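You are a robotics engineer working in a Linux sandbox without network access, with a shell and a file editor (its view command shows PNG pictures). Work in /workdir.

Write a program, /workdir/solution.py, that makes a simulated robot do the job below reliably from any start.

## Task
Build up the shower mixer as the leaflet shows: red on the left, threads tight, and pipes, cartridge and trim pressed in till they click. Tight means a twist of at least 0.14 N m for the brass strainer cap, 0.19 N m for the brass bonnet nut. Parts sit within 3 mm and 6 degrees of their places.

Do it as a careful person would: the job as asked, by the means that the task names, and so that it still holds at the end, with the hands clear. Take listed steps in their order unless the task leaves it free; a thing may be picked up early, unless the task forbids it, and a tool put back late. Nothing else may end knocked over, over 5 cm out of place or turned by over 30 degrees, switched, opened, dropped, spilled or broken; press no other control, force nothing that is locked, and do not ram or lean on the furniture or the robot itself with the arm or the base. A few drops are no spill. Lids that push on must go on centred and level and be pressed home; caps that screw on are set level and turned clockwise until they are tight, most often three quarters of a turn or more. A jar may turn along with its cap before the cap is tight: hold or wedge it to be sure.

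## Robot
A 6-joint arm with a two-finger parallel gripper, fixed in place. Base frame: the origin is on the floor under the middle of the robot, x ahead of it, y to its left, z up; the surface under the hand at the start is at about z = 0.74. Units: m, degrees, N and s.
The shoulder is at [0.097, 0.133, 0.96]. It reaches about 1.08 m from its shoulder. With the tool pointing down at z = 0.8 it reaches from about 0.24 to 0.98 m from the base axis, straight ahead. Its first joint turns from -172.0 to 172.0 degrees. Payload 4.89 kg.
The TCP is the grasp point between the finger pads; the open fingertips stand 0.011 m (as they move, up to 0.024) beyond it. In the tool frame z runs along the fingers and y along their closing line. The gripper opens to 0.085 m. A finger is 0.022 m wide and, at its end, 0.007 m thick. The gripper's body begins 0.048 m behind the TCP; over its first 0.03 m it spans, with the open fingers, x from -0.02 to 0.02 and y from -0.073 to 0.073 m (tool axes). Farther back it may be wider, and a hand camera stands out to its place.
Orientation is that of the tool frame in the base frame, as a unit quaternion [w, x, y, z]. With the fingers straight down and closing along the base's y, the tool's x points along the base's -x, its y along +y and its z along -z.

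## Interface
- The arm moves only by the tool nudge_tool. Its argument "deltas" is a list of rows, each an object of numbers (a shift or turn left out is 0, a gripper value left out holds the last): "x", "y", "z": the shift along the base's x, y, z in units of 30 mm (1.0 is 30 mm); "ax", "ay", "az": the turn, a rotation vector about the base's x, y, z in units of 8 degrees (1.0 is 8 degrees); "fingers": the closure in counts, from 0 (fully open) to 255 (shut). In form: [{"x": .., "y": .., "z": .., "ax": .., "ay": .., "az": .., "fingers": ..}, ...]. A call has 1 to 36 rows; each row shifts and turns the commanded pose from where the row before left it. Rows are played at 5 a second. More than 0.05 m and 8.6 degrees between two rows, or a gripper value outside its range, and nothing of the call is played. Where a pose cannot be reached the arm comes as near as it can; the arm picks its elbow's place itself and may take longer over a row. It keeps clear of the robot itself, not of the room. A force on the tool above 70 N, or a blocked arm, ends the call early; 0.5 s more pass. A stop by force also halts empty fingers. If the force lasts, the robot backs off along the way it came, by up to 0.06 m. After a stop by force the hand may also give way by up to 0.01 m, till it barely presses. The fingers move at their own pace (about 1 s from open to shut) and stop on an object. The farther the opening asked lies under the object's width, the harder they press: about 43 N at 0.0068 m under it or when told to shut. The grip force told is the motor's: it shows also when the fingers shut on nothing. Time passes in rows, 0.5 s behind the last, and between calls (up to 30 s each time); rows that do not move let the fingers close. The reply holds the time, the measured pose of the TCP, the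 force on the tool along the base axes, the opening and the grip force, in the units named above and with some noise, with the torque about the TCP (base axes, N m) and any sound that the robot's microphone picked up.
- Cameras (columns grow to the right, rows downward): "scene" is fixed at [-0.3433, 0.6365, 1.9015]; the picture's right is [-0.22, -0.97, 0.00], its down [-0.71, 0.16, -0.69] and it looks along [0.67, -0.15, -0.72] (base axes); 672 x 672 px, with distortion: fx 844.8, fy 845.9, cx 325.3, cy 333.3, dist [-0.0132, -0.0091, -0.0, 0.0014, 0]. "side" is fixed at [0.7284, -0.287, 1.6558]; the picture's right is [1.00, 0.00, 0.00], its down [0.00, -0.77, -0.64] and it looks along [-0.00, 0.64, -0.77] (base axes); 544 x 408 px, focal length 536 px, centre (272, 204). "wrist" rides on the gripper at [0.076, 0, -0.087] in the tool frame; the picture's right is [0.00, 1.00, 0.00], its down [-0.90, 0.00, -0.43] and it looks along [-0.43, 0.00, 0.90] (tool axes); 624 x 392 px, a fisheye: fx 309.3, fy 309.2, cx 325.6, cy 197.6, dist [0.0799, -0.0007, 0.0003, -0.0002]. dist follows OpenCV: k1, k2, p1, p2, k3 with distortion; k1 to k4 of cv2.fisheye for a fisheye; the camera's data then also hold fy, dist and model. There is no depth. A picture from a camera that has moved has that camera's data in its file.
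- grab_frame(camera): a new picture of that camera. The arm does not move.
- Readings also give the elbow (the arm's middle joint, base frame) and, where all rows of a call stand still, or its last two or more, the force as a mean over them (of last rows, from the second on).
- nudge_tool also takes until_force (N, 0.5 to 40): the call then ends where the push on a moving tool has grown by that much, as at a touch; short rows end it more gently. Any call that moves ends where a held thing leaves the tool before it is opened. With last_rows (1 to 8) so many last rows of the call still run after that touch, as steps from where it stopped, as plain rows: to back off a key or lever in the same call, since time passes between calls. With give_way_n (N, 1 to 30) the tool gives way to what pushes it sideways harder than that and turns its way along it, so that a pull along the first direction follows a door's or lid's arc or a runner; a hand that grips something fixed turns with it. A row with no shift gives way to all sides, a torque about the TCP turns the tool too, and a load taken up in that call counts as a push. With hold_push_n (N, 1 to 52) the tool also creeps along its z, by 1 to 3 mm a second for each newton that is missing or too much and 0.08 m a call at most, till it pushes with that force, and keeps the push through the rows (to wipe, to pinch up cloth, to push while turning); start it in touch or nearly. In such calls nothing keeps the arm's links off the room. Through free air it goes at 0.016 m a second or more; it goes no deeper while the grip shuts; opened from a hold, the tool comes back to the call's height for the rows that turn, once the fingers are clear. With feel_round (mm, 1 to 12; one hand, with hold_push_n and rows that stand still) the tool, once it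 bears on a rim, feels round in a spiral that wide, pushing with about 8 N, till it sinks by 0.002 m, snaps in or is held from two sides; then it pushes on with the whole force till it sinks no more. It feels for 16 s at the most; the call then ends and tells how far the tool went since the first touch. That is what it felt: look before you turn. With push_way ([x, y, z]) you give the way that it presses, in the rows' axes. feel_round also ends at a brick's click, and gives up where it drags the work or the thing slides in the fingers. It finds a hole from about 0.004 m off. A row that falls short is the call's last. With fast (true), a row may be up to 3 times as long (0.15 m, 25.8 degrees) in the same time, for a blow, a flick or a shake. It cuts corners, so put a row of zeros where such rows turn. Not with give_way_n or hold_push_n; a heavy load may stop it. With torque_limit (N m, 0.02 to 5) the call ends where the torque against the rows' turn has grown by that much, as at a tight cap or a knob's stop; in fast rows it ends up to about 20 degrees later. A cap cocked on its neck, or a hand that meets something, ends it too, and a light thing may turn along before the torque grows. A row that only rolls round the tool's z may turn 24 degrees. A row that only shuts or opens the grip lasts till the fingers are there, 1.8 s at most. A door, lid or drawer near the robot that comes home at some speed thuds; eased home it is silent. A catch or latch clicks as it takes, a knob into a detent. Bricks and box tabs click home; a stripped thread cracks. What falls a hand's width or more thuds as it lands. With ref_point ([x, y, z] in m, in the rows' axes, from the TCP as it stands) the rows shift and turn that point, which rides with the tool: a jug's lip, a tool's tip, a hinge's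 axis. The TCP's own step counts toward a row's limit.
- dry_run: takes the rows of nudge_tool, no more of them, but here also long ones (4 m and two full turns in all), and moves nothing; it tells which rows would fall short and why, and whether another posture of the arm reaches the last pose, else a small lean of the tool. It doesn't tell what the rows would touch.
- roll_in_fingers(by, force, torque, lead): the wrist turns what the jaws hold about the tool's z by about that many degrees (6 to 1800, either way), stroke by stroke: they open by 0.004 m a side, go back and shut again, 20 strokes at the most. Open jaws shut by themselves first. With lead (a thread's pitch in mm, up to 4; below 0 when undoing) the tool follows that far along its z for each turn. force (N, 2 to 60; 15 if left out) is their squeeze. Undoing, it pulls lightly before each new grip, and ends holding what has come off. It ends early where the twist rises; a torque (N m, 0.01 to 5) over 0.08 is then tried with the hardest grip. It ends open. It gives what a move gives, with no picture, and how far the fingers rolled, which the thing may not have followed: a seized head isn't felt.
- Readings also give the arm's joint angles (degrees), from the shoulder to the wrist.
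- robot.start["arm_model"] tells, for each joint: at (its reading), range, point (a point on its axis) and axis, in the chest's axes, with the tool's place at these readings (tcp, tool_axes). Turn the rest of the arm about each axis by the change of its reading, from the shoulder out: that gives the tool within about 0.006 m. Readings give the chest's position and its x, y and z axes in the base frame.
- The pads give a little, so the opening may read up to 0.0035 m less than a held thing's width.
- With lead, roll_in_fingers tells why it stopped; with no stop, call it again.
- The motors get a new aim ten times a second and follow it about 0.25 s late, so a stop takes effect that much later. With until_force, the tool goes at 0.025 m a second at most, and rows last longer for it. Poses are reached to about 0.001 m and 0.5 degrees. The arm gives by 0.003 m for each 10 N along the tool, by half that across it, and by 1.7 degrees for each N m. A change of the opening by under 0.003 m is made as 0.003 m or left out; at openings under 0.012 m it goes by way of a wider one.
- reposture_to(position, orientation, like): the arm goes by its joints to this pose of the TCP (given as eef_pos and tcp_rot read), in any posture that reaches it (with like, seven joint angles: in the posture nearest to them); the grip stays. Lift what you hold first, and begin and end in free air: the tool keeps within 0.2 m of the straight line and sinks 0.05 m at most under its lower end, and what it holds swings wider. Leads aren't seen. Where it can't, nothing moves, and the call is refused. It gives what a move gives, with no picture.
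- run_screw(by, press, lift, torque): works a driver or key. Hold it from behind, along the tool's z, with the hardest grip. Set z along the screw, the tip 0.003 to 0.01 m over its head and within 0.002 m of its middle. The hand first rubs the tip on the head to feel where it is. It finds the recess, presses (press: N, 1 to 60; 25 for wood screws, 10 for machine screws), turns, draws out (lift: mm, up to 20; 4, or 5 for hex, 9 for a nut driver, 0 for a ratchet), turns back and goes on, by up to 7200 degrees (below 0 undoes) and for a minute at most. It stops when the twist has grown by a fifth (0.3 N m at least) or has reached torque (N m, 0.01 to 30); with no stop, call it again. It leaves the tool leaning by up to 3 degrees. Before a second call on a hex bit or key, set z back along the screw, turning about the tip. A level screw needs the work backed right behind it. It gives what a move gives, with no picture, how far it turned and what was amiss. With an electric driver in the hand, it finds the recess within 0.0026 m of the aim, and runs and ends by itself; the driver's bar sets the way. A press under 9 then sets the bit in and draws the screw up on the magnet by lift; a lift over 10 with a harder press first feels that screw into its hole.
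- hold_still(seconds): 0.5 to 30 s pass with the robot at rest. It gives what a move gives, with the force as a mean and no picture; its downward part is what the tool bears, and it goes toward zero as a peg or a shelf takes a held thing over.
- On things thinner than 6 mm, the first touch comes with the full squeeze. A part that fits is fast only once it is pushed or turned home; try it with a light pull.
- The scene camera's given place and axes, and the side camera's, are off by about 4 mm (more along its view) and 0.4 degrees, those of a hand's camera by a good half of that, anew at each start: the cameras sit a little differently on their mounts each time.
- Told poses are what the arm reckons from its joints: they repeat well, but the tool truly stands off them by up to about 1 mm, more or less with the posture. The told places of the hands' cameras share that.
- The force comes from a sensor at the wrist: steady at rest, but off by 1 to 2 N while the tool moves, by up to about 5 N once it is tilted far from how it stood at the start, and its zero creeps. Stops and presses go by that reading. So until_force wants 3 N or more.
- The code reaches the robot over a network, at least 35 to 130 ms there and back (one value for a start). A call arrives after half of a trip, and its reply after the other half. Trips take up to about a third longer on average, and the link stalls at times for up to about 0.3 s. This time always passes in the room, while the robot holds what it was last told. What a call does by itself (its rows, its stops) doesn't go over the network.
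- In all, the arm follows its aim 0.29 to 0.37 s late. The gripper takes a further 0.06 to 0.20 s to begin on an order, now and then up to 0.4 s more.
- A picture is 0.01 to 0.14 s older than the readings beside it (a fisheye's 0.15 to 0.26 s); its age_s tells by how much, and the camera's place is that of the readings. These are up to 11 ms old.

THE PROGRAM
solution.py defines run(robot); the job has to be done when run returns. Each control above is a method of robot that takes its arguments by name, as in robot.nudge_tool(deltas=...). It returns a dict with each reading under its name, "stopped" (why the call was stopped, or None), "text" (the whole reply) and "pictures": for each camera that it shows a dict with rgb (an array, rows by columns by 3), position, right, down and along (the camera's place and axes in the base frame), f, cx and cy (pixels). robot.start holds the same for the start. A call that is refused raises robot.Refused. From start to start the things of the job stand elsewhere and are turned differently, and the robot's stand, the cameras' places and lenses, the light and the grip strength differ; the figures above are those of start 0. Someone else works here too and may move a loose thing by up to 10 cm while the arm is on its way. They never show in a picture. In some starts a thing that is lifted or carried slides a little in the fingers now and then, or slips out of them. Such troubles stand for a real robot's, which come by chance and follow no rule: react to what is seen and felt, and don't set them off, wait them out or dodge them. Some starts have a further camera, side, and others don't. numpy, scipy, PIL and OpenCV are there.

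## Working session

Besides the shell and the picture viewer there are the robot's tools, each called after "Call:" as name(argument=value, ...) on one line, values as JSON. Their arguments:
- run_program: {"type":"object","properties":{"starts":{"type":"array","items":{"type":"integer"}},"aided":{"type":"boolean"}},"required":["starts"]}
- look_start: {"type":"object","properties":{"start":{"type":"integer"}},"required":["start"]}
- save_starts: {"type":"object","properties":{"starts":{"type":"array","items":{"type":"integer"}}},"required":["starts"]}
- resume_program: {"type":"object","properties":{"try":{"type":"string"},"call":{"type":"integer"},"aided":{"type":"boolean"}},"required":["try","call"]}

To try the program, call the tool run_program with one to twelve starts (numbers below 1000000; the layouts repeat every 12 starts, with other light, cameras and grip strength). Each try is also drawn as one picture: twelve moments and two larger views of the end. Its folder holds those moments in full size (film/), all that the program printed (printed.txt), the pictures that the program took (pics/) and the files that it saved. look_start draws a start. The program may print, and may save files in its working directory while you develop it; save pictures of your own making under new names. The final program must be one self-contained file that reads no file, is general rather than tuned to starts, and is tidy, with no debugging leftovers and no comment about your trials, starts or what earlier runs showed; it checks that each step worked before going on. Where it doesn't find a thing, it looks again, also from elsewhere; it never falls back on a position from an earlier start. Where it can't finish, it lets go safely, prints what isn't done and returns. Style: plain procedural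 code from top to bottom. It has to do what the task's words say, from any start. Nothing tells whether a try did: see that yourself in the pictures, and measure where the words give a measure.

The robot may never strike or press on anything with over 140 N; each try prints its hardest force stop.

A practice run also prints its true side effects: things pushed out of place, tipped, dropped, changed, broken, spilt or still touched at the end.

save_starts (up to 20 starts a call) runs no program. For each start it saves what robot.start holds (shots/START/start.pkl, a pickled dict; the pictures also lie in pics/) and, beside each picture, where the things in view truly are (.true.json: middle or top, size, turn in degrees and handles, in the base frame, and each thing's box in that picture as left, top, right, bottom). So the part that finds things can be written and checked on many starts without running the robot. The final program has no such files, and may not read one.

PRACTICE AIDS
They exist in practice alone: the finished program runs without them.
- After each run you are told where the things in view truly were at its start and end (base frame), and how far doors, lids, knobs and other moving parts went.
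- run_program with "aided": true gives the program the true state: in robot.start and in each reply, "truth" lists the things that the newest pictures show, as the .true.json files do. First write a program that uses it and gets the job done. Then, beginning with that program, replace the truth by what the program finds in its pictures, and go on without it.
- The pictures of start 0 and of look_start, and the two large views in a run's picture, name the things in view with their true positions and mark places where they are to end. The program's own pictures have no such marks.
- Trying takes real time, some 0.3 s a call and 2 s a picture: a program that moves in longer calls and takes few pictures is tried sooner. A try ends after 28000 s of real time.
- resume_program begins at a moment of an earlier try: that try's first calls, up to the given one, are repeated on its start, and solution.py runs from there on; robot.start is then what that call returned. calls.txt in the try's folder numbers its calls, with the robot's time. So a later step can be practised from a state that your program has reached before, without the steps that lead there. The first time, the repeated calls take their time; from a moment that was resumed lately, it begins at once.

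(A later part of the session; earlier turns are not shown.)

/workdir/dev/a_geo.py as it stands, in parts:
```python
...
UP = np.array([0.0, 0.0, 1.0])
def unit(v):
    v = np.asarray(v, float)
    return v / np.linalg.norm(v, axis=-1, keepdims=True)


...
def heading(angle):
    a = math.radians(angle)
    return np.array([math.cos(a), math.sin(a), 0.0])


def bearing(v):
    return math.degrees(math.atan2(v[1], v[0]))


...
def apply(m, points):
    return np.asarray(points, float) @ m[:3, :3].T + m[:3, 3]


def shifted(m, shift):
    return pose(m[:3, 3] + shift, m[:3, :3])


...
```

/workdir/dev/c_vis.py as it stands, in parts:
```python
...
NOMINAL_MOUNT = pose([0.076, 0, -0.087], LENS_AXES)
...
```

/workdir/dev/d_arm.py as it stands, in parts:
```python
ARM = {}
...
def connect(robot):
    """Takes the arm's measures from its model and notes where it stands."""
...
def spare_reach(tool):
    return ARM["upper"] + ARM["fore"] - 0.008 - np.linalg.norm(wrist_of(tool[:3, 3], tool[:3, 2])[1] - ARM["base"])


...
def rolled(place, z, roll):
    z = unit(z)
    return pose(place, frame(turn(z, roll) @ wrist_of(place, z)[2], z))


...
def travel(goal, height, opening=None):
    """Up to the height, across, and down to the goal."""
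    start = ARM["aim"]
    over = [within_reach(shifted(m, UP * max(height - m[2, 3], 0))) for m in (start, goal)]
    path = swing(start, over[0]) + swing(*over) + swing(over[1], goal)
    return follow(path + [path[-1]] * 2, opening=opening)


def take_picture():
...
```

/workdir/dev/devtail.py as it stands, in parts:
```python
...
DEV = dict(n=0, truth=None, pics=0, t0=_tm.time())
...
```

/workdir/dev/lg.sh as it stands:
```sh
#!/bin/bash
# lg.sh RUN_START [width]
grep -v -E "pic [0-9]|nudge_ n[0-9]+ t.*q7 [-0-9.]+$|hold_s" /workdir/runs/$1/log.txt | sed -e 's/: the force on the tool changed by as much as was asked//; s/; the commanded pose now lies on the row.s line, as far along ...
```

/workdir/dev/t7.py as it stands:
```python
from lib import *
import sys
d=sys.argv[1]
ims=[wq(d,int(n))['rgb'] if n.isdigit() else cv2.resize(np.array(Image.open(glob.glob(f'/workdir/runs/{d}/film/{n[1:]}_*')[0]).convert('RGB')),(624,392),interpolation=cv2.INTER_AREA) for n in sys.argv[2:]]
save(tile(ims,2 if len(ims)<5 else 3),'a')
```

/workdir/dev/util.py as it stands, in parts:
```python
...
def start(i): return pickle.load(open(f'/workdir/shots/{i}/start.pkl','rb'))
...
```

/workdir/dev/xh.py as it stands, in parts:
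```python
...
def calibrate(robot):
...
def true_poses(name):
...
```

View /workdir/pics/a.png

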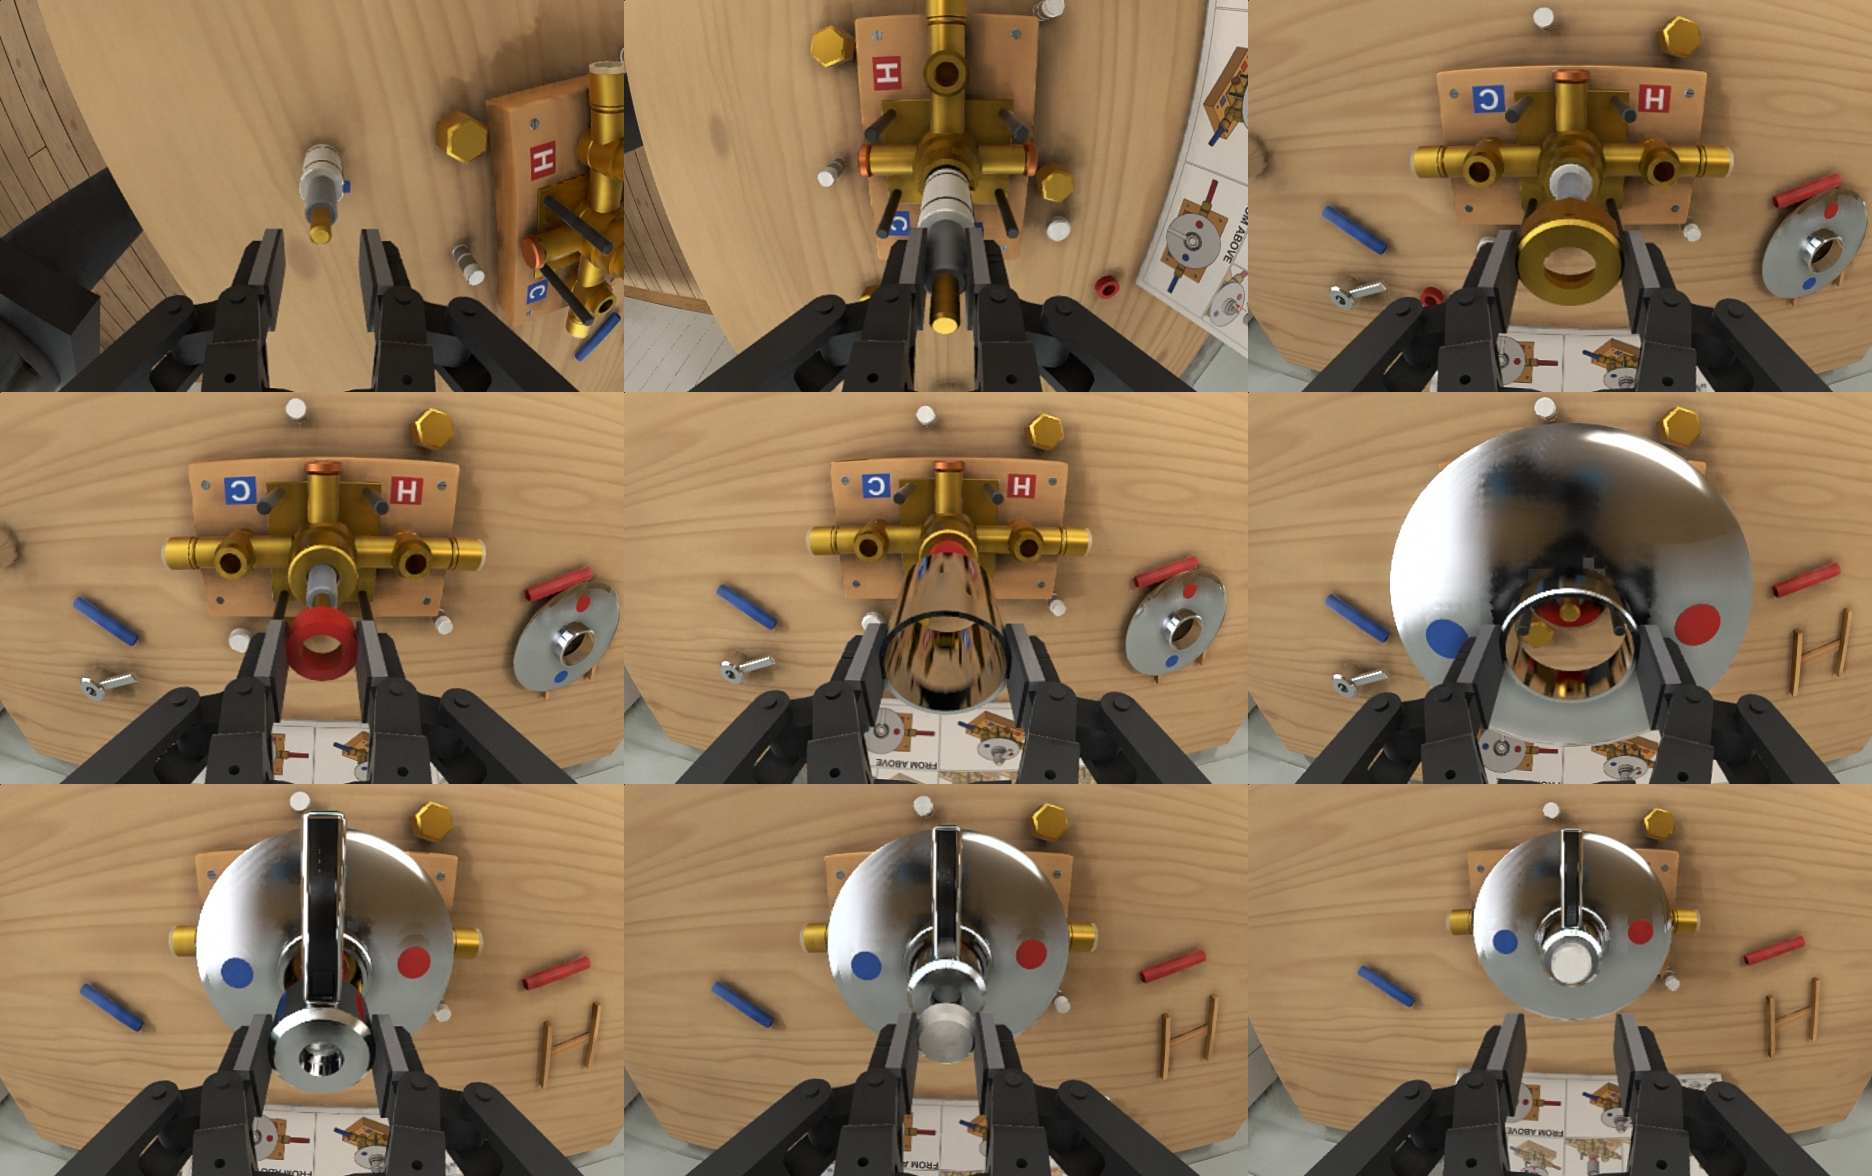

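```bash
cd /workdir/dev
cat > x4.py <<'E'

def view_pose(target, height, roll):
    """A tool pose that has the target in the middle of what the camera sees above the fingers."""
    z, sight = -UP, unit(NOMINAL_MOUNT[:3, :3] @ (0, -0.2, 1))
    inward = -heading(bearing(target - ARM["base"]))
    for _ in range(40):
        tool = rolled(target, z, roll)
        along = tool[:3, :3] @ sight
        tool = shifted(tool, along * height / along[2] - tool[:3, :3] @ NOMINAL_MOUNT[:3, 3])
        if spare_reach(tool) > 0.01:
            break
        z = unit(z - 0.03 * inward)
    return tool

def run(robot):
    connect(robot); B = calibrate(robot)
    for k, y in enumerate((-0.22, 0, 0.2)):
        for x in (-0.42, -0.14, 0.14, 0.42)[::(-1) ** k]:
            travel(view_pose(apply(B, (x, y, 0)), 0.38, 0), 1.0); take_picture()
    DEV["truth"] = robot.start["truth"]
    for name in ("lever", "sleeve", "plate"):
        for T in true_poses(name)[:1]:
            for roll in (-50, 50):
                travel(view_pose(T[:3, 3], 0.3, roll), 1.0); take_picture()
        DEV["truth"] = robot.start["truth"]
E
cat a_geo.py b_parts.py c_vis.py d_arm.py xh.py x4.py devtail.py > ../solution.py; python3 -m py_compile ../solution.py; sed -n 9,13p ../runs/012_start5/log.txt | cut -c1-200; python3 t7.py 012_start5 12 20
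```

```text
[8] body [0.5023 0.5018 0.74  ] -45.08172930663504 0.7903703703703704 [-2.4, -1.9, -0.7]
[10]    . nudge_ n36 t 25.5 [227.9, 39.1, 210.1] F [0.1, 0.1, 0.3] Mz 0.01 op 28.9 0.0 q7 76.3
[11]    . nudge_ n9 t 28.1 [248.4, 41.9, 76.6] F [0.5, 0.6, -0.2] Mz 0.01 op 28.9 0.1 q7 94.3
[12]    pic 12
[12] fit blue pipe [0.0, 0.0, 0.0] [0. 0. 0.] 0.0
```

View /workdir/pics/a.png

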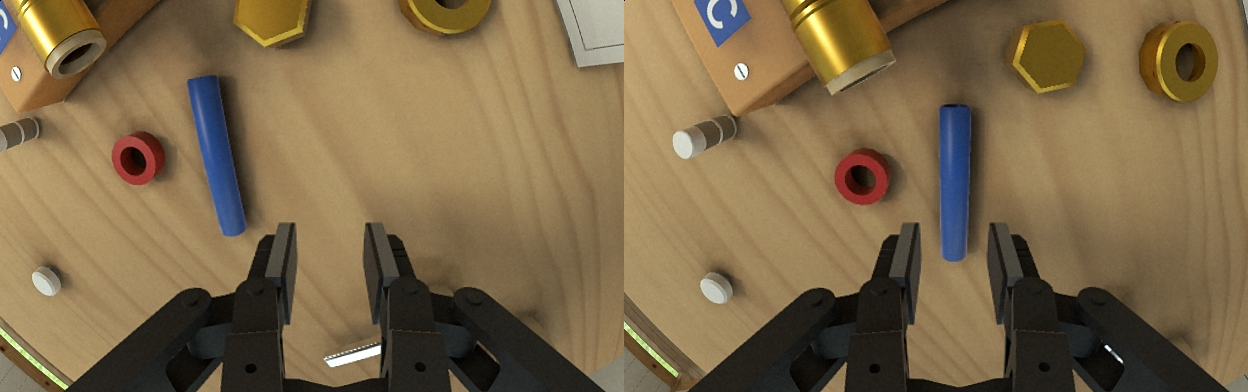

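Call:
run_program(starts=[12,13,14,15,16,17,18,19,20,21,22,23], aided=true)

```text
start 12: the program ran to its end; ended at 90 s after 46 calls; force stops 0; side effects: none; picture: runs/013_start12/film.png
truly, at the start (base frame, m): inlet strainer middle [0.629, 0.655, 0.76], turned -142.0 degrees; inlet strainer middle [0.872, 0.458, 0.76], turned 33.0 degrees; red limit ring middle [0.944, 0.335, 0.746], turned -66.0 degrees; chrome sleeve middle [1.013, 0.161, 0.77], turned -12.0 degrees; red supply pipe middle [0.505, 0.609, 0.748], turned -143.0 degrees; brass strainer cap middle [0.472, 0.525, 0.753], turned -36.0 degrees; blue supply pipe middle [0.674, 0.308, 0.748], turned -96.0 degrees; brass strainer cap middle [0.793, 0.22, 0.753], turned -72.0 degrees; valve cartridge middle [0.322, 0.585, 0.753], turned -24.0 degrees; brass bonnet nut middle [0.836, 0.405, 0.749], turned -102.0 degrees; chrome trim plate middle [0.478, 0.875, 0.758], turned 33.0 degrees; shower lever middle [1.045, 0.243, 0.755], turned 51.0 degrees; white lever button middle [0.917, 0.154, 0.748], turned -174.0 degrees
truly, at the end (base frame, m): inlet strainer middle [0.629, 0.655, 0.76], turned -142.0 degrees; inlet strainer middle [0.872, 0.458, 0.76], turned 33.0 degrees; red limit ring middle [0.944, 0.335, 0.746], turned -66.0 degrees; chrome sleeve middle [1.013, 0.161, 0.77], turned -12.0 degrees; red supply pipe middle [0.505, 0.609, 0.748], turned -143.0 degrees; brass strainer cap middle [0.472, 0.525, 0.753], turned -36.0 degrees; blue supply pipe middle [0.674, 0.308, 0.748], turned -96.0 degrees; brass strainer cap middle [0.793, 0.22, 0.753], turned -72.0 degrees; valve cartridge middle [0.322, 0.585, 0.753], turned -24.0 degrees; brass bonnet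 nut middle [0.836, 0.405, 0.749], turned -102.0 degrees; chrome trim plate middle [0.478, 0.875, 0.758], turned 33.0 degrees; shower lever middle [1.045, 0.243, 0.755], turned 51.0 degrees; white lever button middle [0.917, 0.154, 0.748], turned -174.0 degrees; trim plate rest middle [0.561, 0.83, 0.746], turned -23.0 degrees; leaflet middle [0.837, 0.68, 0.873], turned -47.0 degrees

start 13: the program ran to its end; ended at 89 s after 45 calls; force stops 0; side effects: none; picture: runs/013_start13/film.png
truly, at the start (base frame, m): inlet strainer middle [0.511, 0.608, 0.76], turned 45.0 degrees; inlet strainer middle [0.476, 0.376, 0.76], turned 93.0 degrees; red limit ring middle [0.808, 0.48, 0.746], turned 100.0 degrees; chrome sleeve middle [0.828, 0.172, 0.77], turned 147.0 degrees; red supply pipe middle [0.379, 0.691, 0.748], turned -115.0 degrees; brass strainer cap middle [0.636, 0.515, 0.753], turned 119.0 degrees; blue supply pipe middle [0.794, 0.35, 0.748], turned -171.0 degrees; brass strainer cap middle [0.404, 0.462, 0.753], turned 153.0 degrees; valve cartridge middle [0.311, 0.632, 0.753], turned -100.0 degrees; brass bonnet nut middle [0.614, 0.266, 0.749], turned 139.0 degrees; chrome trim plate middle [0.402, 0.778, 0.763], turned 53.0 degrees; shower lever middle [0.872, 0.398, 0.755], turned -115.0 degrees; white lever button middle [0.683, 0.485, 0.748], turned -59.0 degrees
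truly, at the end (base frame, m): inlet strainer middle [0.511, 0.608, 0.76], turned 45.0 degrees; inlet strainer middle [0.476, 0.376, 0.76], turned 93.0 degrees; red limit ring middle [0.808, 0.48, 0.746], turned 100.0 degrees; chrome sleeve middle [0.828, 0.172, 0.77], turned 147.0 degrees; red supply pipe middle [0.379, 0.691, 0.748], turned -115.0 degrees; brass strainer cap middle [0.636, 0.515, 0.753], turned 119.0 degrees; blue supply pipe middle [0.794, 0.35, 0.748], turned -171.0 degrees; brass strainer cap middle [0.404, 0.462, 0.753], turned 153.0 degrees; valve cartridge middle [0.311, 0.632, 0.753], turned -100.0 degrees; brass bonnet nut middle [0.614, 0.266, 0.749], turned 139.0 degrees; chrome trim plate middle [0.402, 0.778, 0.763], turned 53.0 degrees; shower lever middle [0.872, 0.398, 0.755], turned -115.0 degrees; white lever button middle [0.683, 0.485, 0.748], turned -59.0 degrees; trim plate rest middle [0.407, 0.822, 0.746], turned -25.0 degrees; leaflet middle [0.765, 0.731, 0.873], turned -47.0 degrees

start 14: the program ran to its end; ended at 92 s after 45 calls; force stops 0; side effects: none; picture: runs/013_start14/film.png
truly, at the start (base frame, m): inlet strainer middle [0.308, 0.689, 0.76], turned 116.0 degrees; inlet strainer middle [0.687, 0.506, 0.76], turned -26.0 degrees; red limit ring middle [0.727, 0.378, 0.746], turned -46.0 degrees; chrome sleeve middle [0.854, 0.163, 0.77], turned 170.0 degrees; red supply pipe middle [0.346, 0.599, 0.748], turned -130.0 degrees; brass strainer cap middle [0.5, 0.642, 0.753], turned 40.0 degrees; blue supply pipe middle [0.606, 0.335, 0.748], turned -151.0 degrees; brass strainer cap middle [0.819, 0.416, 0.753], turned -38.0 degrees; valve cartridge middle [0.202, 0.797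, 0.753], turned -28.0 degrees; brass bonnet nut middle [0.414, 0.444, 0.749], turned -67.0 degrees; chrome trim plate middle [0.39, 0.932, 0.758], turned 123.0 degrees; shower lever middle [0.708, 0.264, 0.755], turned -66.0 degrees; white lever button middle [0.876, 0.403, 0.748], turned 32.0 degrees
truly, at the end (base frame, m): inlet strainer middle [0.308, 0.689, 0.76], turned 116.0 degrees; inlet strainer middle [0.687, 0.506, 0.76], turned -26.0 degrees; red limit ring middle [0.727, 0.378, 0.746], turned -46.0 degrees; chrome sleeve middle [0.854, 0.163, 0.77], turned 170.0 degrees; red supply pipe middle [0.346, 0.599, 0.748], turned -130.0 degrees; brass strainer cap middle [0.5, 0.642, 0.753], turned 40.0 degrees; blue supply pipe middle [0.606, 0.335, 0.748], turned -151.0 degrees; brass strainer cap middle [0.819, 0.416, 0.753], turned -38.0 degrees; valve cartridge middle [0.202, 0.797, 0.753], turned -28.0 degrees; brass bonnet nut middle [0.414, 0.444, 0.749], turned -67.0 degrees; chrome trim plate middle [0.39, 0.932, 0.758], turned 123.0 degrees; shower lever middle [0.708, 0.264, 0.755], turned -66.0 degrees; white lever button middle [0.876, 0.403, 0.748], turned 32.0 degrees; trim plate rest middle [0.451, 0.86, 0.746], turned -41.0 degrees

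start 15: the program ran to its end; ended at 90 s after 44 calls; force stops 0; side effects: none; picture: runs/013_start15/film.png
truly, at the start (base frame, m): inlet strainer middle [0.26, 0.744, 0.76], turned -57.0 degrees; inlet strainer middle [0.616, 0.606, 0.76], turned 131.0 degrees; red limit ring middle [0.712, 0.228, 0.746], turned -165.0 degrees; chrome sleeve middle [0.774, 0.474, 0.77], turned 119.0 degrees; red supply pipe middle [0.347, 0.708, 0.748], turned -101.0 degrees; brass strainer cap middle [0.387, 0.448, 0.753], turned 135.0 degrees; blue supply pipe middle [0.615, 0.443, 0.748], turned -171.0 degrees; brass strainer cap middle [0.67, 0.501, 0.753], turned -180.0 degrees; valve cartridge middle [0.153, 0.682, 0.753], turned 117.0 degrees; brass bonnet nut middle [0.552, 0.289, 0.749], turned 169.0 degrees; chrome trim plate middle [0.306, 0.986, 0.759], turned -65.0 degrees; shower lever middle [0.519, 0.147, 0.755], turned -1.0 degrees; white lever button middle [0.541, 0.631, 0.748], turned 21.0 degrees
truly, at the end (base frame, m): inlet strainer middle [0.26, 0.744, 0.76], turned -57.0 degrees; inlet strainer middle [0.616, 0.606, 0.76], turned 131.0 degrees; red limit ring middle [0.712, 0.228, 0.746], turned -165.0 degrees; chrome sleeve middle [0.774, 0.474, 0.77], turned 119.0 degrees; red supply pipe middle [0.347, 0.708, 0.748], turned -101.0 degrees; brass strainer cap middle [0.387, 0.448, 0.753], turned 135.0 degrees; blue supply pipe middle [0.615, 0.443, 0.748], turned -171.0 degrees; brass strainer cap middle [0.67, 0.501, 0.753], turned -180.0 degrees; valve cartridge middle [0.153, 0.682, 0.753], turned 117.0 degrees; brass bonnet nut middle [0.552, 0.289, 0.749], turned 169.0 degrees; chrome trim plate middle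 [0.306, 0.986, 0.759], turned -65.0 degrees; shower lever middle [0.519, 0.147, 0.755], turned -1.0 degrees; white lever button middle [0.541, 0.631, 0.748], turned 21.0 degrees; trim plate rest middle [0.332, 0.893, 0.746], turned -34.0 degrees

start 16: the program ran to its end; ended at 90 s after 44 calls; force stops 0; side effects: none; picture: runs/013_start16/film.png
truly, at the start (base frame, m): inlet strainer middle [0.364, 0.478, 0.76], turned 13.0 degrees; inlet strainer middle [0.676, 0.616, 0.76], turned 165.0 degrees; red limit ring middle [0.74, 0.324, 0.746], turned 8.0 degrees; chrome sleeve middle [0.501, 0.422, 0.77], turned 54.0 degrees; red supply pipe middle [0.406, 0.787, 0.748], turned -132.0 degrees; brass strainer cap middle [0.434, 0.673, 0.753], turned -47.0 degrees; blue supply pipe middle [0.712, 0.517, 0.748], turned -131.0 degrees; brass strainer cap middle [0.855, 0.274, 0.753], turned -71.0 degrees; valve cartridge middle [0.159, 0.701, 0.753], turned -146.0 degrees; brass bonnet nut middle [0.628, 0.35, 0.749], turned -72.0 degrees; chrome trim plate middle [0.398, 0.965, 0.757], turned -92.0 degrees; shower lever middle [0.821, 0.41, 0.755], turned -9.0 degrees; white lever button middle [0.599, 0.683, 0.748], turned -59.0 degrees
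truly, at the end (base frame, m): inlet strainer middle [0.364, 0.478, 0.76], turned 13.0 degrees; inlet strainer middle [0.676, 0.616, 0.76], turned 165.0 degrees; red limit ring middle [0.74, 0.324, 0.746], turned 8.0 degrees; chrome sleeve middle [0.501, 0.422, 0.77], turned 54.0 degrees; red supply pipe middle [0.406, 0.787, 0.748], turned -132.0 degrees; brass strainer cap middle [0.434, 0.673, 0.753], turned -47.0 degrees; blue supply pipe middle [0.712, 0.517, 0.748], turned -131.0 degrees; brass strainer cap middle [0.855, 0.274, 0.753], turned -71.0 degrees; valve cartridge middle [0.159, 0.701, 0.753], turned -146.0 degrees; brass bonnet nut middle [0.628, 0.35, 0.749], turned -72.0 degrees; chrome trim plate middle [0.398, 0.965, 0.757], turned -92.0 degrees; shower lever middle [0.821, 0.41, 0.755], turned -9.0 degrees; white lever button middle [0.599, 0.683, 0.748], turned -59.0 degrees; trim plate rest middle [0.471, 0.903, 0.746], turned -42.0 degrees

start 17: the program ran to its end; ended at 91 s after 45 calls; force stops 0; side effects: none; picture: runs/013_start17/film.png
truly, at the start (base frame, m): inlet strainer middle [0.316, 0.504, 0.76], turned -96.0 degrees; inlet strainer middle [0.5, 0.354, 0.76], turned -18.0 degrees; red limit ring middle [0.593, 0.352, 0.746], turned -144.0 degrees; chrome sleeve middle [0.908, 0.258, 0.77], turned 15.0 degrees; red supply pipe middle [0.298, 0.725, 0.748], turned -138.0 degrees; brass strainer cap middle [0.194, 0.684, 0.753], turned 10.0 degrees; blue supply pipe middle [0.708, 0.361, 0.748], turned -166.0 degrees; brass strainer cap middle [0.659, 0.443, 0.753], turned 4.0 degrees; valve cartridge middle [0.271, 0.542, 0.753], turned 144.0 degrees; brass bonnet nut middle [0.734, 0.475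, 0.749], turned -136.0 degrees; chrome trim plate middle [0.264, 0.885, 0.757], turned 176.0 degrees; shower lever middle [0.779, 0.262, 0.755], turned -51.0 degrees; white lever button middle [0.491, 0.22, 0.748], turned 32.0 degrees
truly, at the end (base frame, m): inlet strainer middle [0.316, 0.504, 0.76], turned -96.0 degrees; inlet strainer middle [0.5, 0.354, 0.76], turned -18.0 degrees; red limit ring middle [0.593, 0.352, 0.746], turned -144.0 degrees; chrome sleeve middle [0.908, 0.258, 0.77], turned 15.0 degrees; red supply pipe middle [0.298, 0.725, 0.748], turned -138.0 degrees; brass strainer cap middle [0.194, 0.684, 0.753], turned 10.0 degrees; blue supply pipe middle [0.708, 0.361, 0.748], turned -166.0 degrees; brass strainer cap middle [0.659, 0.443, 0.753], turned 4.0 degrees; valve cartridge middle [0.271, 0.542, 0.753], turned 144.0 degrees; brass bonnet nut middle [0.734, 0.475, 0.749], turned -136.0 degrees; chrome trim plate middle [0.264, 0.885, 0.757], turned 176.0 degrees; shower lever middle [0.779, 0.262, 0.755], turned -51.0 degrees; white lever button middle [0.491, 0.22, 0.748], turned 32.0 degrees; trim plate rest middle [0.375, 0.834, 0.746], turned -48.0 degrees

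start 18: the program ran to its end; ended at 93 s after 44 calls; force stops 0; side effects: none; picture: runs/013_start18/film.png
truly, at the start (base frame, m): inlet strainer middle [0.315, 0.566, 0.76], turned 151.0 degrees; inlet strainer middle [0.59, 0.215, 0.76], turned 114.0 degrees; red limit ring middle [0.758, 0.541, 0.746], turned -63.0 degrees; chrome sleeve middle [0.801, 0.471, 0.77], turned -128.0 degrees; red supply pipe middle [0.481, 0.635, 0.748], turned -142.0 degrees; brass strainer cap middle [0.688, 0.609, 0.753], turned 50.0 degrees; blue supply pipe middle [0.773, 0.3, 0.748], turned -128.0 degrees; brass strainer cap middle [0.743, 0.061, 0.753], turned -122.0 degrees; valve cartridge middle [0.26, 0.659, 0.753], turned 94.0 degrees; brass bonnet nut middle [0.643, 0.169, 0.749], turned 67.0 degrees; chrome trim plate middle [0.45, 0.916, 0.759], turned 80.0 degrees; shower lever middle [0.951, 0.363, 0.755], turned 17.0 degrees; white lever button middle [0.639, 0.658, 0.748], turned -167.0 degrees
truly, at the end (base frame, m): inlet strainer middle [0.315, 0.566, 0.76], turned 151.0 degrees; inlet strainer middle [0.59, 0.215, 0.76], turned 114.0 degrees; red limit ring middle [0.758, 0.541, 0.746], turned -63.0 degrees; chrome sleeve middle [0.801, 0.471, 0.77], turned -128.0 degrees; red supply pipe middle [0.481, 0.635, 0.748], turned -142.0 degrees; brass strainer cap middle [0.688, 0.609, 0.753], turned 50.0 degrees; blue supply pipe middle [0.773, 0.3, 0.748], turned -128.0 degrees; brass strainer cap middle [0.743, 0.061, 0.753], turned -122.0 degrees; valve cartridge middle [0.26, 0.659, 0.753], turned 94.0 degrees; brass bonnet nut middle [0.643, 0.169, 0.749], turned 67.0 degrees; chrome trim plate middle [0.45, 0.916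, 0.759], turned 80.0 degrees; shower lever middle [0.951, 0.363, 0.755], turned 17.0 degrees; white lever button middle [0.639, 0.658, 0.748], turned -167.0 degrees; trim plate rest middle [0.485, 0.825, 0.746], turned -22.0 degrees

start 19: the program ran to its end; ended at 88 s after 44 calls; force stops 0; side effects: none; picture: runs/013_start19/film.png
truly, at the start (base frame, m): inlet strainer middle [0.073, 0.633, 0.76], turned 39.0 degrees; inlet strainer middle [0.305, 0.833, 0.76], turned 51.0 degrees; red limit ring middle [0.113, 0.923, 0.746], turned -144.0 degrees; chrome sleeve middle [0.127, 0.664, 0.77], turned 179.0 degrees; red supply pipe middle [-0.037, 0.755, 0.748], turned 96.0 degrees; brass strainer cap middle [0.105, 0.522, 0.753], turned 170.0 degrees; blue supply pipe middle [0.391, 0.8, 0.748], turned -95.0 degrees; brass strainer cap middle [0.238, 0.639, 0.753], turned 123.0 degrees; valve cartridge middle [-0.179, 0.605, 0.753], turned -62.0 degrees; brass bonnet nut middle [0.674, 0.706, 0.749], turned 26.0 degrees; chrome trim plate middle [-0.045, 0.845, 0.763], turned -151.0 degrees; shower lever middle [0.428, 0.904, 0.755], turned -173.0 degrees; white lever button middle [0.185, 0.93, 0.748], turned 87.0 degrees; trim plate rest middle [-0.086, 0.88, 0.746], turned 9.0 degrees
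truly, at the end (base frame, m): inlet strainer middle [0.073, 0.633, 0.76], turned 39.0 degrees; inlet strainer middle [0.305, 0.833, 0.76], turned 51.0 degrees; red limit ring middle [0.113, 0.923, 0.746], turned -144.0 degrees; chrome sleeve middle [0.127, 0.664, 0.77], turned 179.0 degrees; red supply pipe middle [-0.037, 0.755, 0.748], turned 96.0 degrees; brass strainer cap middle [0.105, 0.522, 0.753], turned 170.0 degrees; blue supply pipe middle [0.391, 0.8, 0.748], turned -95.0 degrees; brass strainer cap middle [0.238, 0.639, 0.753], turned 123.0 degrees; valve cartridge middle [-0.179, 0.605, 0.753], turned -62.0 degrees; brass bonnet nut middle [0.674, 0.706, 0.749], turned 26.0 degrees; chrome trim plate middle [-0.045, 0.845, 0.763], turned -151.0 degrees; shower lever middle [0.428, 0.904, 0.755], turned -173.0 degrees; white lever button middle [0.185, 0.93, 0.748], turned 87.0 degrees; trim plate rest middle [-0.086, 0.88, 0.746], turned 9.0 degrees; leaflet middle [0.158, 1.107, 0.873], turned -3.0 degrees

start 20: the program ran to its end; ended at 87 s after 44 calls; force stops 0; side effects: none; picture: runs/013_start20/film.png
truly, at the start (base frame, m): inlet strainer middle [0.503, 0.635, 0.76], turned -19.0 degrees; inlet strainer middle [0.387, 0.577, 0.76], turned 112.0 degrees; red limit ring middle [0.575, 0.6, 0.746], turned 31.0 degrees; chrome sleeve middle [0.721, 0.476, 0.77], turned 144.0 degrees; red supply pipe middle [0.403, 0.645, 0.748], turned -130.0 degrees; brass strainer cap middle [0.256, 0.83, 0.753], turned -89.0 degrees; blue supply pipe middle [0.659, 0.293, 0.748], turned -173.0 degrees; brass strainer cap middle [0.875, 0.471, 0.753], turned 75.0 degrees; valve cartridge middle [0.194, 0.591, 0.753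], turned -159.0 degrees; brass bonnet nut middle [0.546, 0.225, 0.749], turned 118.0 degrees; chrome trim plate middle [0.4, 0.899, 0.761], turned 118.0 degrees; shower lever middle [0.886, 0.194, 0.755], turned 54.0 degrees; white lever button middle [0.469, 0.143, 0.748], turned -36.0 degrees
truly, at the end (base frame, m): inlet strainer middle [0.503, 0.635, 0.76], turned -19.0 degrees; inlet strainer middle [0.387, 0.577, 0.76], turned 112.0 degrees; red limit ring middle [0.575, 0.6, 0.746], turned 31.0 degrees; chrome sleeve middle [0.721, 0.476, 0.77], turned 144.0 degrees; red supply pipe middle [0.403, 0.645, 0.748], turned -130.0 degrees; brass strainer cap middle [0.256, 0.83, 0.753], turned -89.0 degrees; blue supply pipe middle [0.659, 0.293, 0.748], turned -173.0 degrees; brass strainer cap middle [0.875, 0.471, 0.753], turned 75.0 degrees; valve cartridge middle [0.194, 0.591, 0.753], turned -159.0 degrees; brass bonnet nut middle [0.546, 0.225, 0.749], turned 118.0 degrees; chrome trim plate middle [0.4, 0.899, 0.761], turned 118.0 degrees; shower lever middle [0.886, 0.194, 0.755], turned 54.0 degrees; white lever button middle [0.469, 0.143, 0.748], turned -36.0 degrees; trim plate rest middle [0.406, 0.839, 0.746], turned -62.0 degrees; leaflet middle [0.719, 0.742, 0.873], turned -47.0 degrees

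start 21: the program ran to its end; ended at 92 s after 45 calls; force stops 0; side effects: none; picture: runs/013_start21/film.png
truly, at the start (base frame, m): inlet strainer middle [0.615, 0.203, 0.76], turned 104.0 degrees; inlet strainer middle [0.998, 0.221, 0.76], turned 129.0 degrees; red limit ring middle [0.892, -0.011, 0.746], turned 172.0 degrees; chrome sleeve middle [0.674, 0.404, 0.77], turned -18.0 degrees; red supply pipe middle [0.554, 0.535, 0.748], turned -115.0 degrees; brass strainer cap middle [0.473, 0.229, 0.753], turned 128.0 degrees; blue supply pipe middle [0.797, 0.193, 0.748], turned -122.0 degrees; brass strainer cap middle [0.986, 0.088, 0.753], turned -3.0 degrees; valve cartridge middle [0.371, 0.368, 0.753], turned 173.0 degrees; brass bonnet nut middle [0.804, 0.01, 0.749], turned 55.0 degrees; chrome trim plate middle [0.54, 0.672, 0.762], turned 97.0 degrees; shower lever middle [0.839, 0.276, 0.755], turned -98.0 degrees; white lever button middle [0.704, 0.154, 0.748], turned -140.0 degrees
truly, at the end (base frame, m): inlet strainer middle [0.615, 0.203, 0.76], turned 104.0 degrees; inlet strainer middle [0.998, 0.221, 0.76], turned 129.0 degrees; red limit ring middle [0.892, -0.011, 0.746], turned 172.0 degrees; chrome sleeve middle [0.674, 0.404, 0.77], turned -18.0 degrees; red supply pipe middle [0.554, 0.535, 0.748], turned -115.0 degrees; brass strainer cap middle [0.473, 0.229, 0.753], turned 128.0 degrees; blue supply pipe middle [0.797, 0.193, 0.748], turned -122.0 degrees; brass strainer cap middle [0.986, 0.088, 0.753], turned -3.0 degrees; valve cartridge middle [0.371, 0.368, 0.753], turned 173.0 degrees; brass bonnet nut middle [0.804, 0.01, 0.749], turned 55.0 degrees; chrome trim plate middle [0.54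, 0.672, 0.762], turned 97.0 degrees; shower lever middle [0.839, 0.276, 0.755], turned -98.0 degrees; white lever button middle [0.704, 0.154, 0.748], turned -140.0 degrees; trim plate rest middle [0.582, 0.666, 0.746], turned -25.0 degrees

start 22: the program ran to its end; ended at 89 s after 44 calls; force stops 0; side effects: none; picture: runs/013_start22/film.png
truly, at the start (base frame, m): inlet strainer middle [0.487, 0.729, 0.76], turned -93.0 degrees; inlet strainer middle [0.771, 0.418, 0.76], turned 102.0 degrees; red limit ring middle [0.796, 0.138, 0.746], turned -120.0 degrees; chrome sleeve middle [0.558, 0.599, 0.77], turned -51.0 degrees; red supply pipe middle [0.37, 0.666, 0.748], turned -124.0 degrees; brass strainer cap middle [0.232, 0.781, 0.753], turned 62.0 degrees; blue supply pipe middle [0.677, 0.414, 0.748], turned -140.0 degrees; brass strainer cap middle [0.667, 0.198, 0.753], turned -73.0 degrees; valve cartridge middle [0.221, 0.659, 0.753], turned -30.0 degrees; brass bonnet nut middle [0.325, 0.372, 0.749], turned -162.0 degrees; chrome trim plate middle [0.369, 0.918, 0.759], turned 70.0 degrees; shower lever middle [0.849, 0.294, 0.755], turned -127.0 degrees; white lever button middle [0.452, 0.411, 0.748], turned -163.0 degrees
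truly, at the end (base frame, m): inlet strainer middle [0.487, 0.729, 0.76], turned -93.0 degrees; inlet strainer middle [0.771, 0.418, 0.76], turned 102.0 degrees; red limit ring middle [0.796, 0.138, 0.746], turned -120.0 degrees; chrome sleeve middle [0.558, 0.599, 0.77], turned -51.0 degrees; red supply pipe middle [0.37, 0.666, 0.748], turned -124.0 degrees; brass strainer cap middle [0.232, 0.781, 0.753], turned 62.0 degrees; blue supply pipe middle [0.677, 0.414, 0.748], turned -140.0 degrees; brass strainer cap middle [0.667, 0.198, 0.753], turned -73.0 degrees; valve cartridge middle [0.221, 0.659, 0.753], turned -30.0 degrees; brass bonnet nut middle [0.325, 0.372, 0.749], turned -162.0 degrees; chrome trim plate middle [0.369, 0.918, 0.759], turned 70.0 degrees; shower lever middle [0.849, 0.294, 0.755], turned -127.0 degrees; white lever button middle [0.452, 0.411, 0.748], turned -163.0 degrees; trim plate rest middle [0.391, 0.864, 0.746], turned -25.0 degrees

start 23: the program ran to its end; ended at 94 s after 44 calls; force stops 0; side effects: none; picture: runs/013_start23/film.png
truly, at the start (base frame, m): inlet strainer middle [0.363, 0.731, 0.76], turned -135.0 degrees; inlet strainer middle [0.786, 0.33, 0.76], turned 36.0 degrees; red limit ring middle [0.692, 0.159, 0.746], turned 154.0 degrees; chrome sleeve middle [0.599, 0.347, 0.77], turned -4.0 degrees; red supply pipe middle [0.432, 0.644, 0.748], turned -121.0 degrees; brass strainer cap middle [0.468, 0.406, 0.753], turned -48.0 degrees; blue supply pipe middle [0.873, 0.406, 0.748], turned -112.0 degrees; brass strainer cap middle [0.955, 0.491, 0.753], turned -50.0 degrees; valve cartridge middle [0.262, 0.812, 0.753], turned -16.0 degrees; brass bonnet nut middle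 [0.781, 0.194, 0.749], turned 43.0 degrees; chrome trim plate middle [0.41, 0.905, 0.759], turned -140.0 degrees; shower lever middle [0.788, 0.485, 0.755], turned 121.0 degrees; white lever button middle [0.697, 0.509, 0.748], turned 62.0 degrees
truly, at the end (base frame, m): inlet strainer middle [0.363, 0.731, 0.76], turned -135.0 degrees; inlet strainer middle [0.786, 0.33, 0.76], turned 36.0 degrees; red limit ring middle [0.692, 0.159, 0.746], turned 154.0 degrees; chrome sleeve middle [0.599, 0.347, 0.77], turned -4.0 degrees; red supply pipe middle [0.432, 0.644, 0.748], turned -121.0 degrees; brass strainer cap middle [0.468, 0.406, 0.753], turned -48.0 degrees; blue supply pipe middle [0.873, 0.406, 0.748], turned -112.0 degrees; brass strainer cap middle [0.955, 0.491, 0.753], turned -50.0 degrees; valve cartridge middle [0.262, 0.812, 0.753], turned -16.0 degrees; brass bonnet nut middle [0.781, 0.194, 0.749], turned 43.0 degrees; chrome trim plate middle [0.41, 0.905, 0.759], turned -140.0 degrees; shower lever middle [0.788, 0.485, 0.755], turned 121.0 degrees; white lever button middle [0.697, 0.509, 0.748], turned 62.0 degrees; trim plate rest middle [0.42, 0.819, 0.746], turned -53.0 degrees; leaflet middle [0.785, 0.788, 0.873], turned -43.0 degrees
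```

```bash
cd /workdir; ls dev; wc -l dev/*.py
```

```text
a_geo.py
b_parts.py
c_vis.py
cal5.pkl
d_arm.py
devtail.py
dims.py
e1.py
e2.py
e3.py
e4.py
geo.py
lg.sh
lib.py
mot0.py
state.py
t1.py
t2.py
t3.py
t4.py
t5.py
t6.py
t7.py
t8.py
t9.py
util.py
vis0.py
x1.py
x2.py
x3.py
x4.py
xh.py
xs.py
  114 dev/a_geo.py
   33 dev/b_parts.py
  124 dev/c_vis.py
  154 dev/d_arm.py
   40 dev/devtail.py
   23 dev/dims.py
   22 dev/e1.py
   24 dev/e2.py
   27 dev/e3.py
   29 dev/e4.py
   81 dev/geo.py
   27 dev/lib.py
   74 dev/mot0.py
    6 dev/state.py
   26 dev/t1.py
   15 dev/t2.py
   17 dev/t3.py
   78 dev/t4.py
   30 dev/t5.py
   32 dev/t6.py
    5 dev/t7.py
   10 dev/t8.py
    9 dev/t9.py
   32 dev/util.py
   40 dev/vis0.py
  119 dev/x1.py
   40 dev/x2.py
  108 dev/x3.py
   25 dev/x4.py
  101 dev/xh.py
    4 dev/xs.py
 1469 total
```

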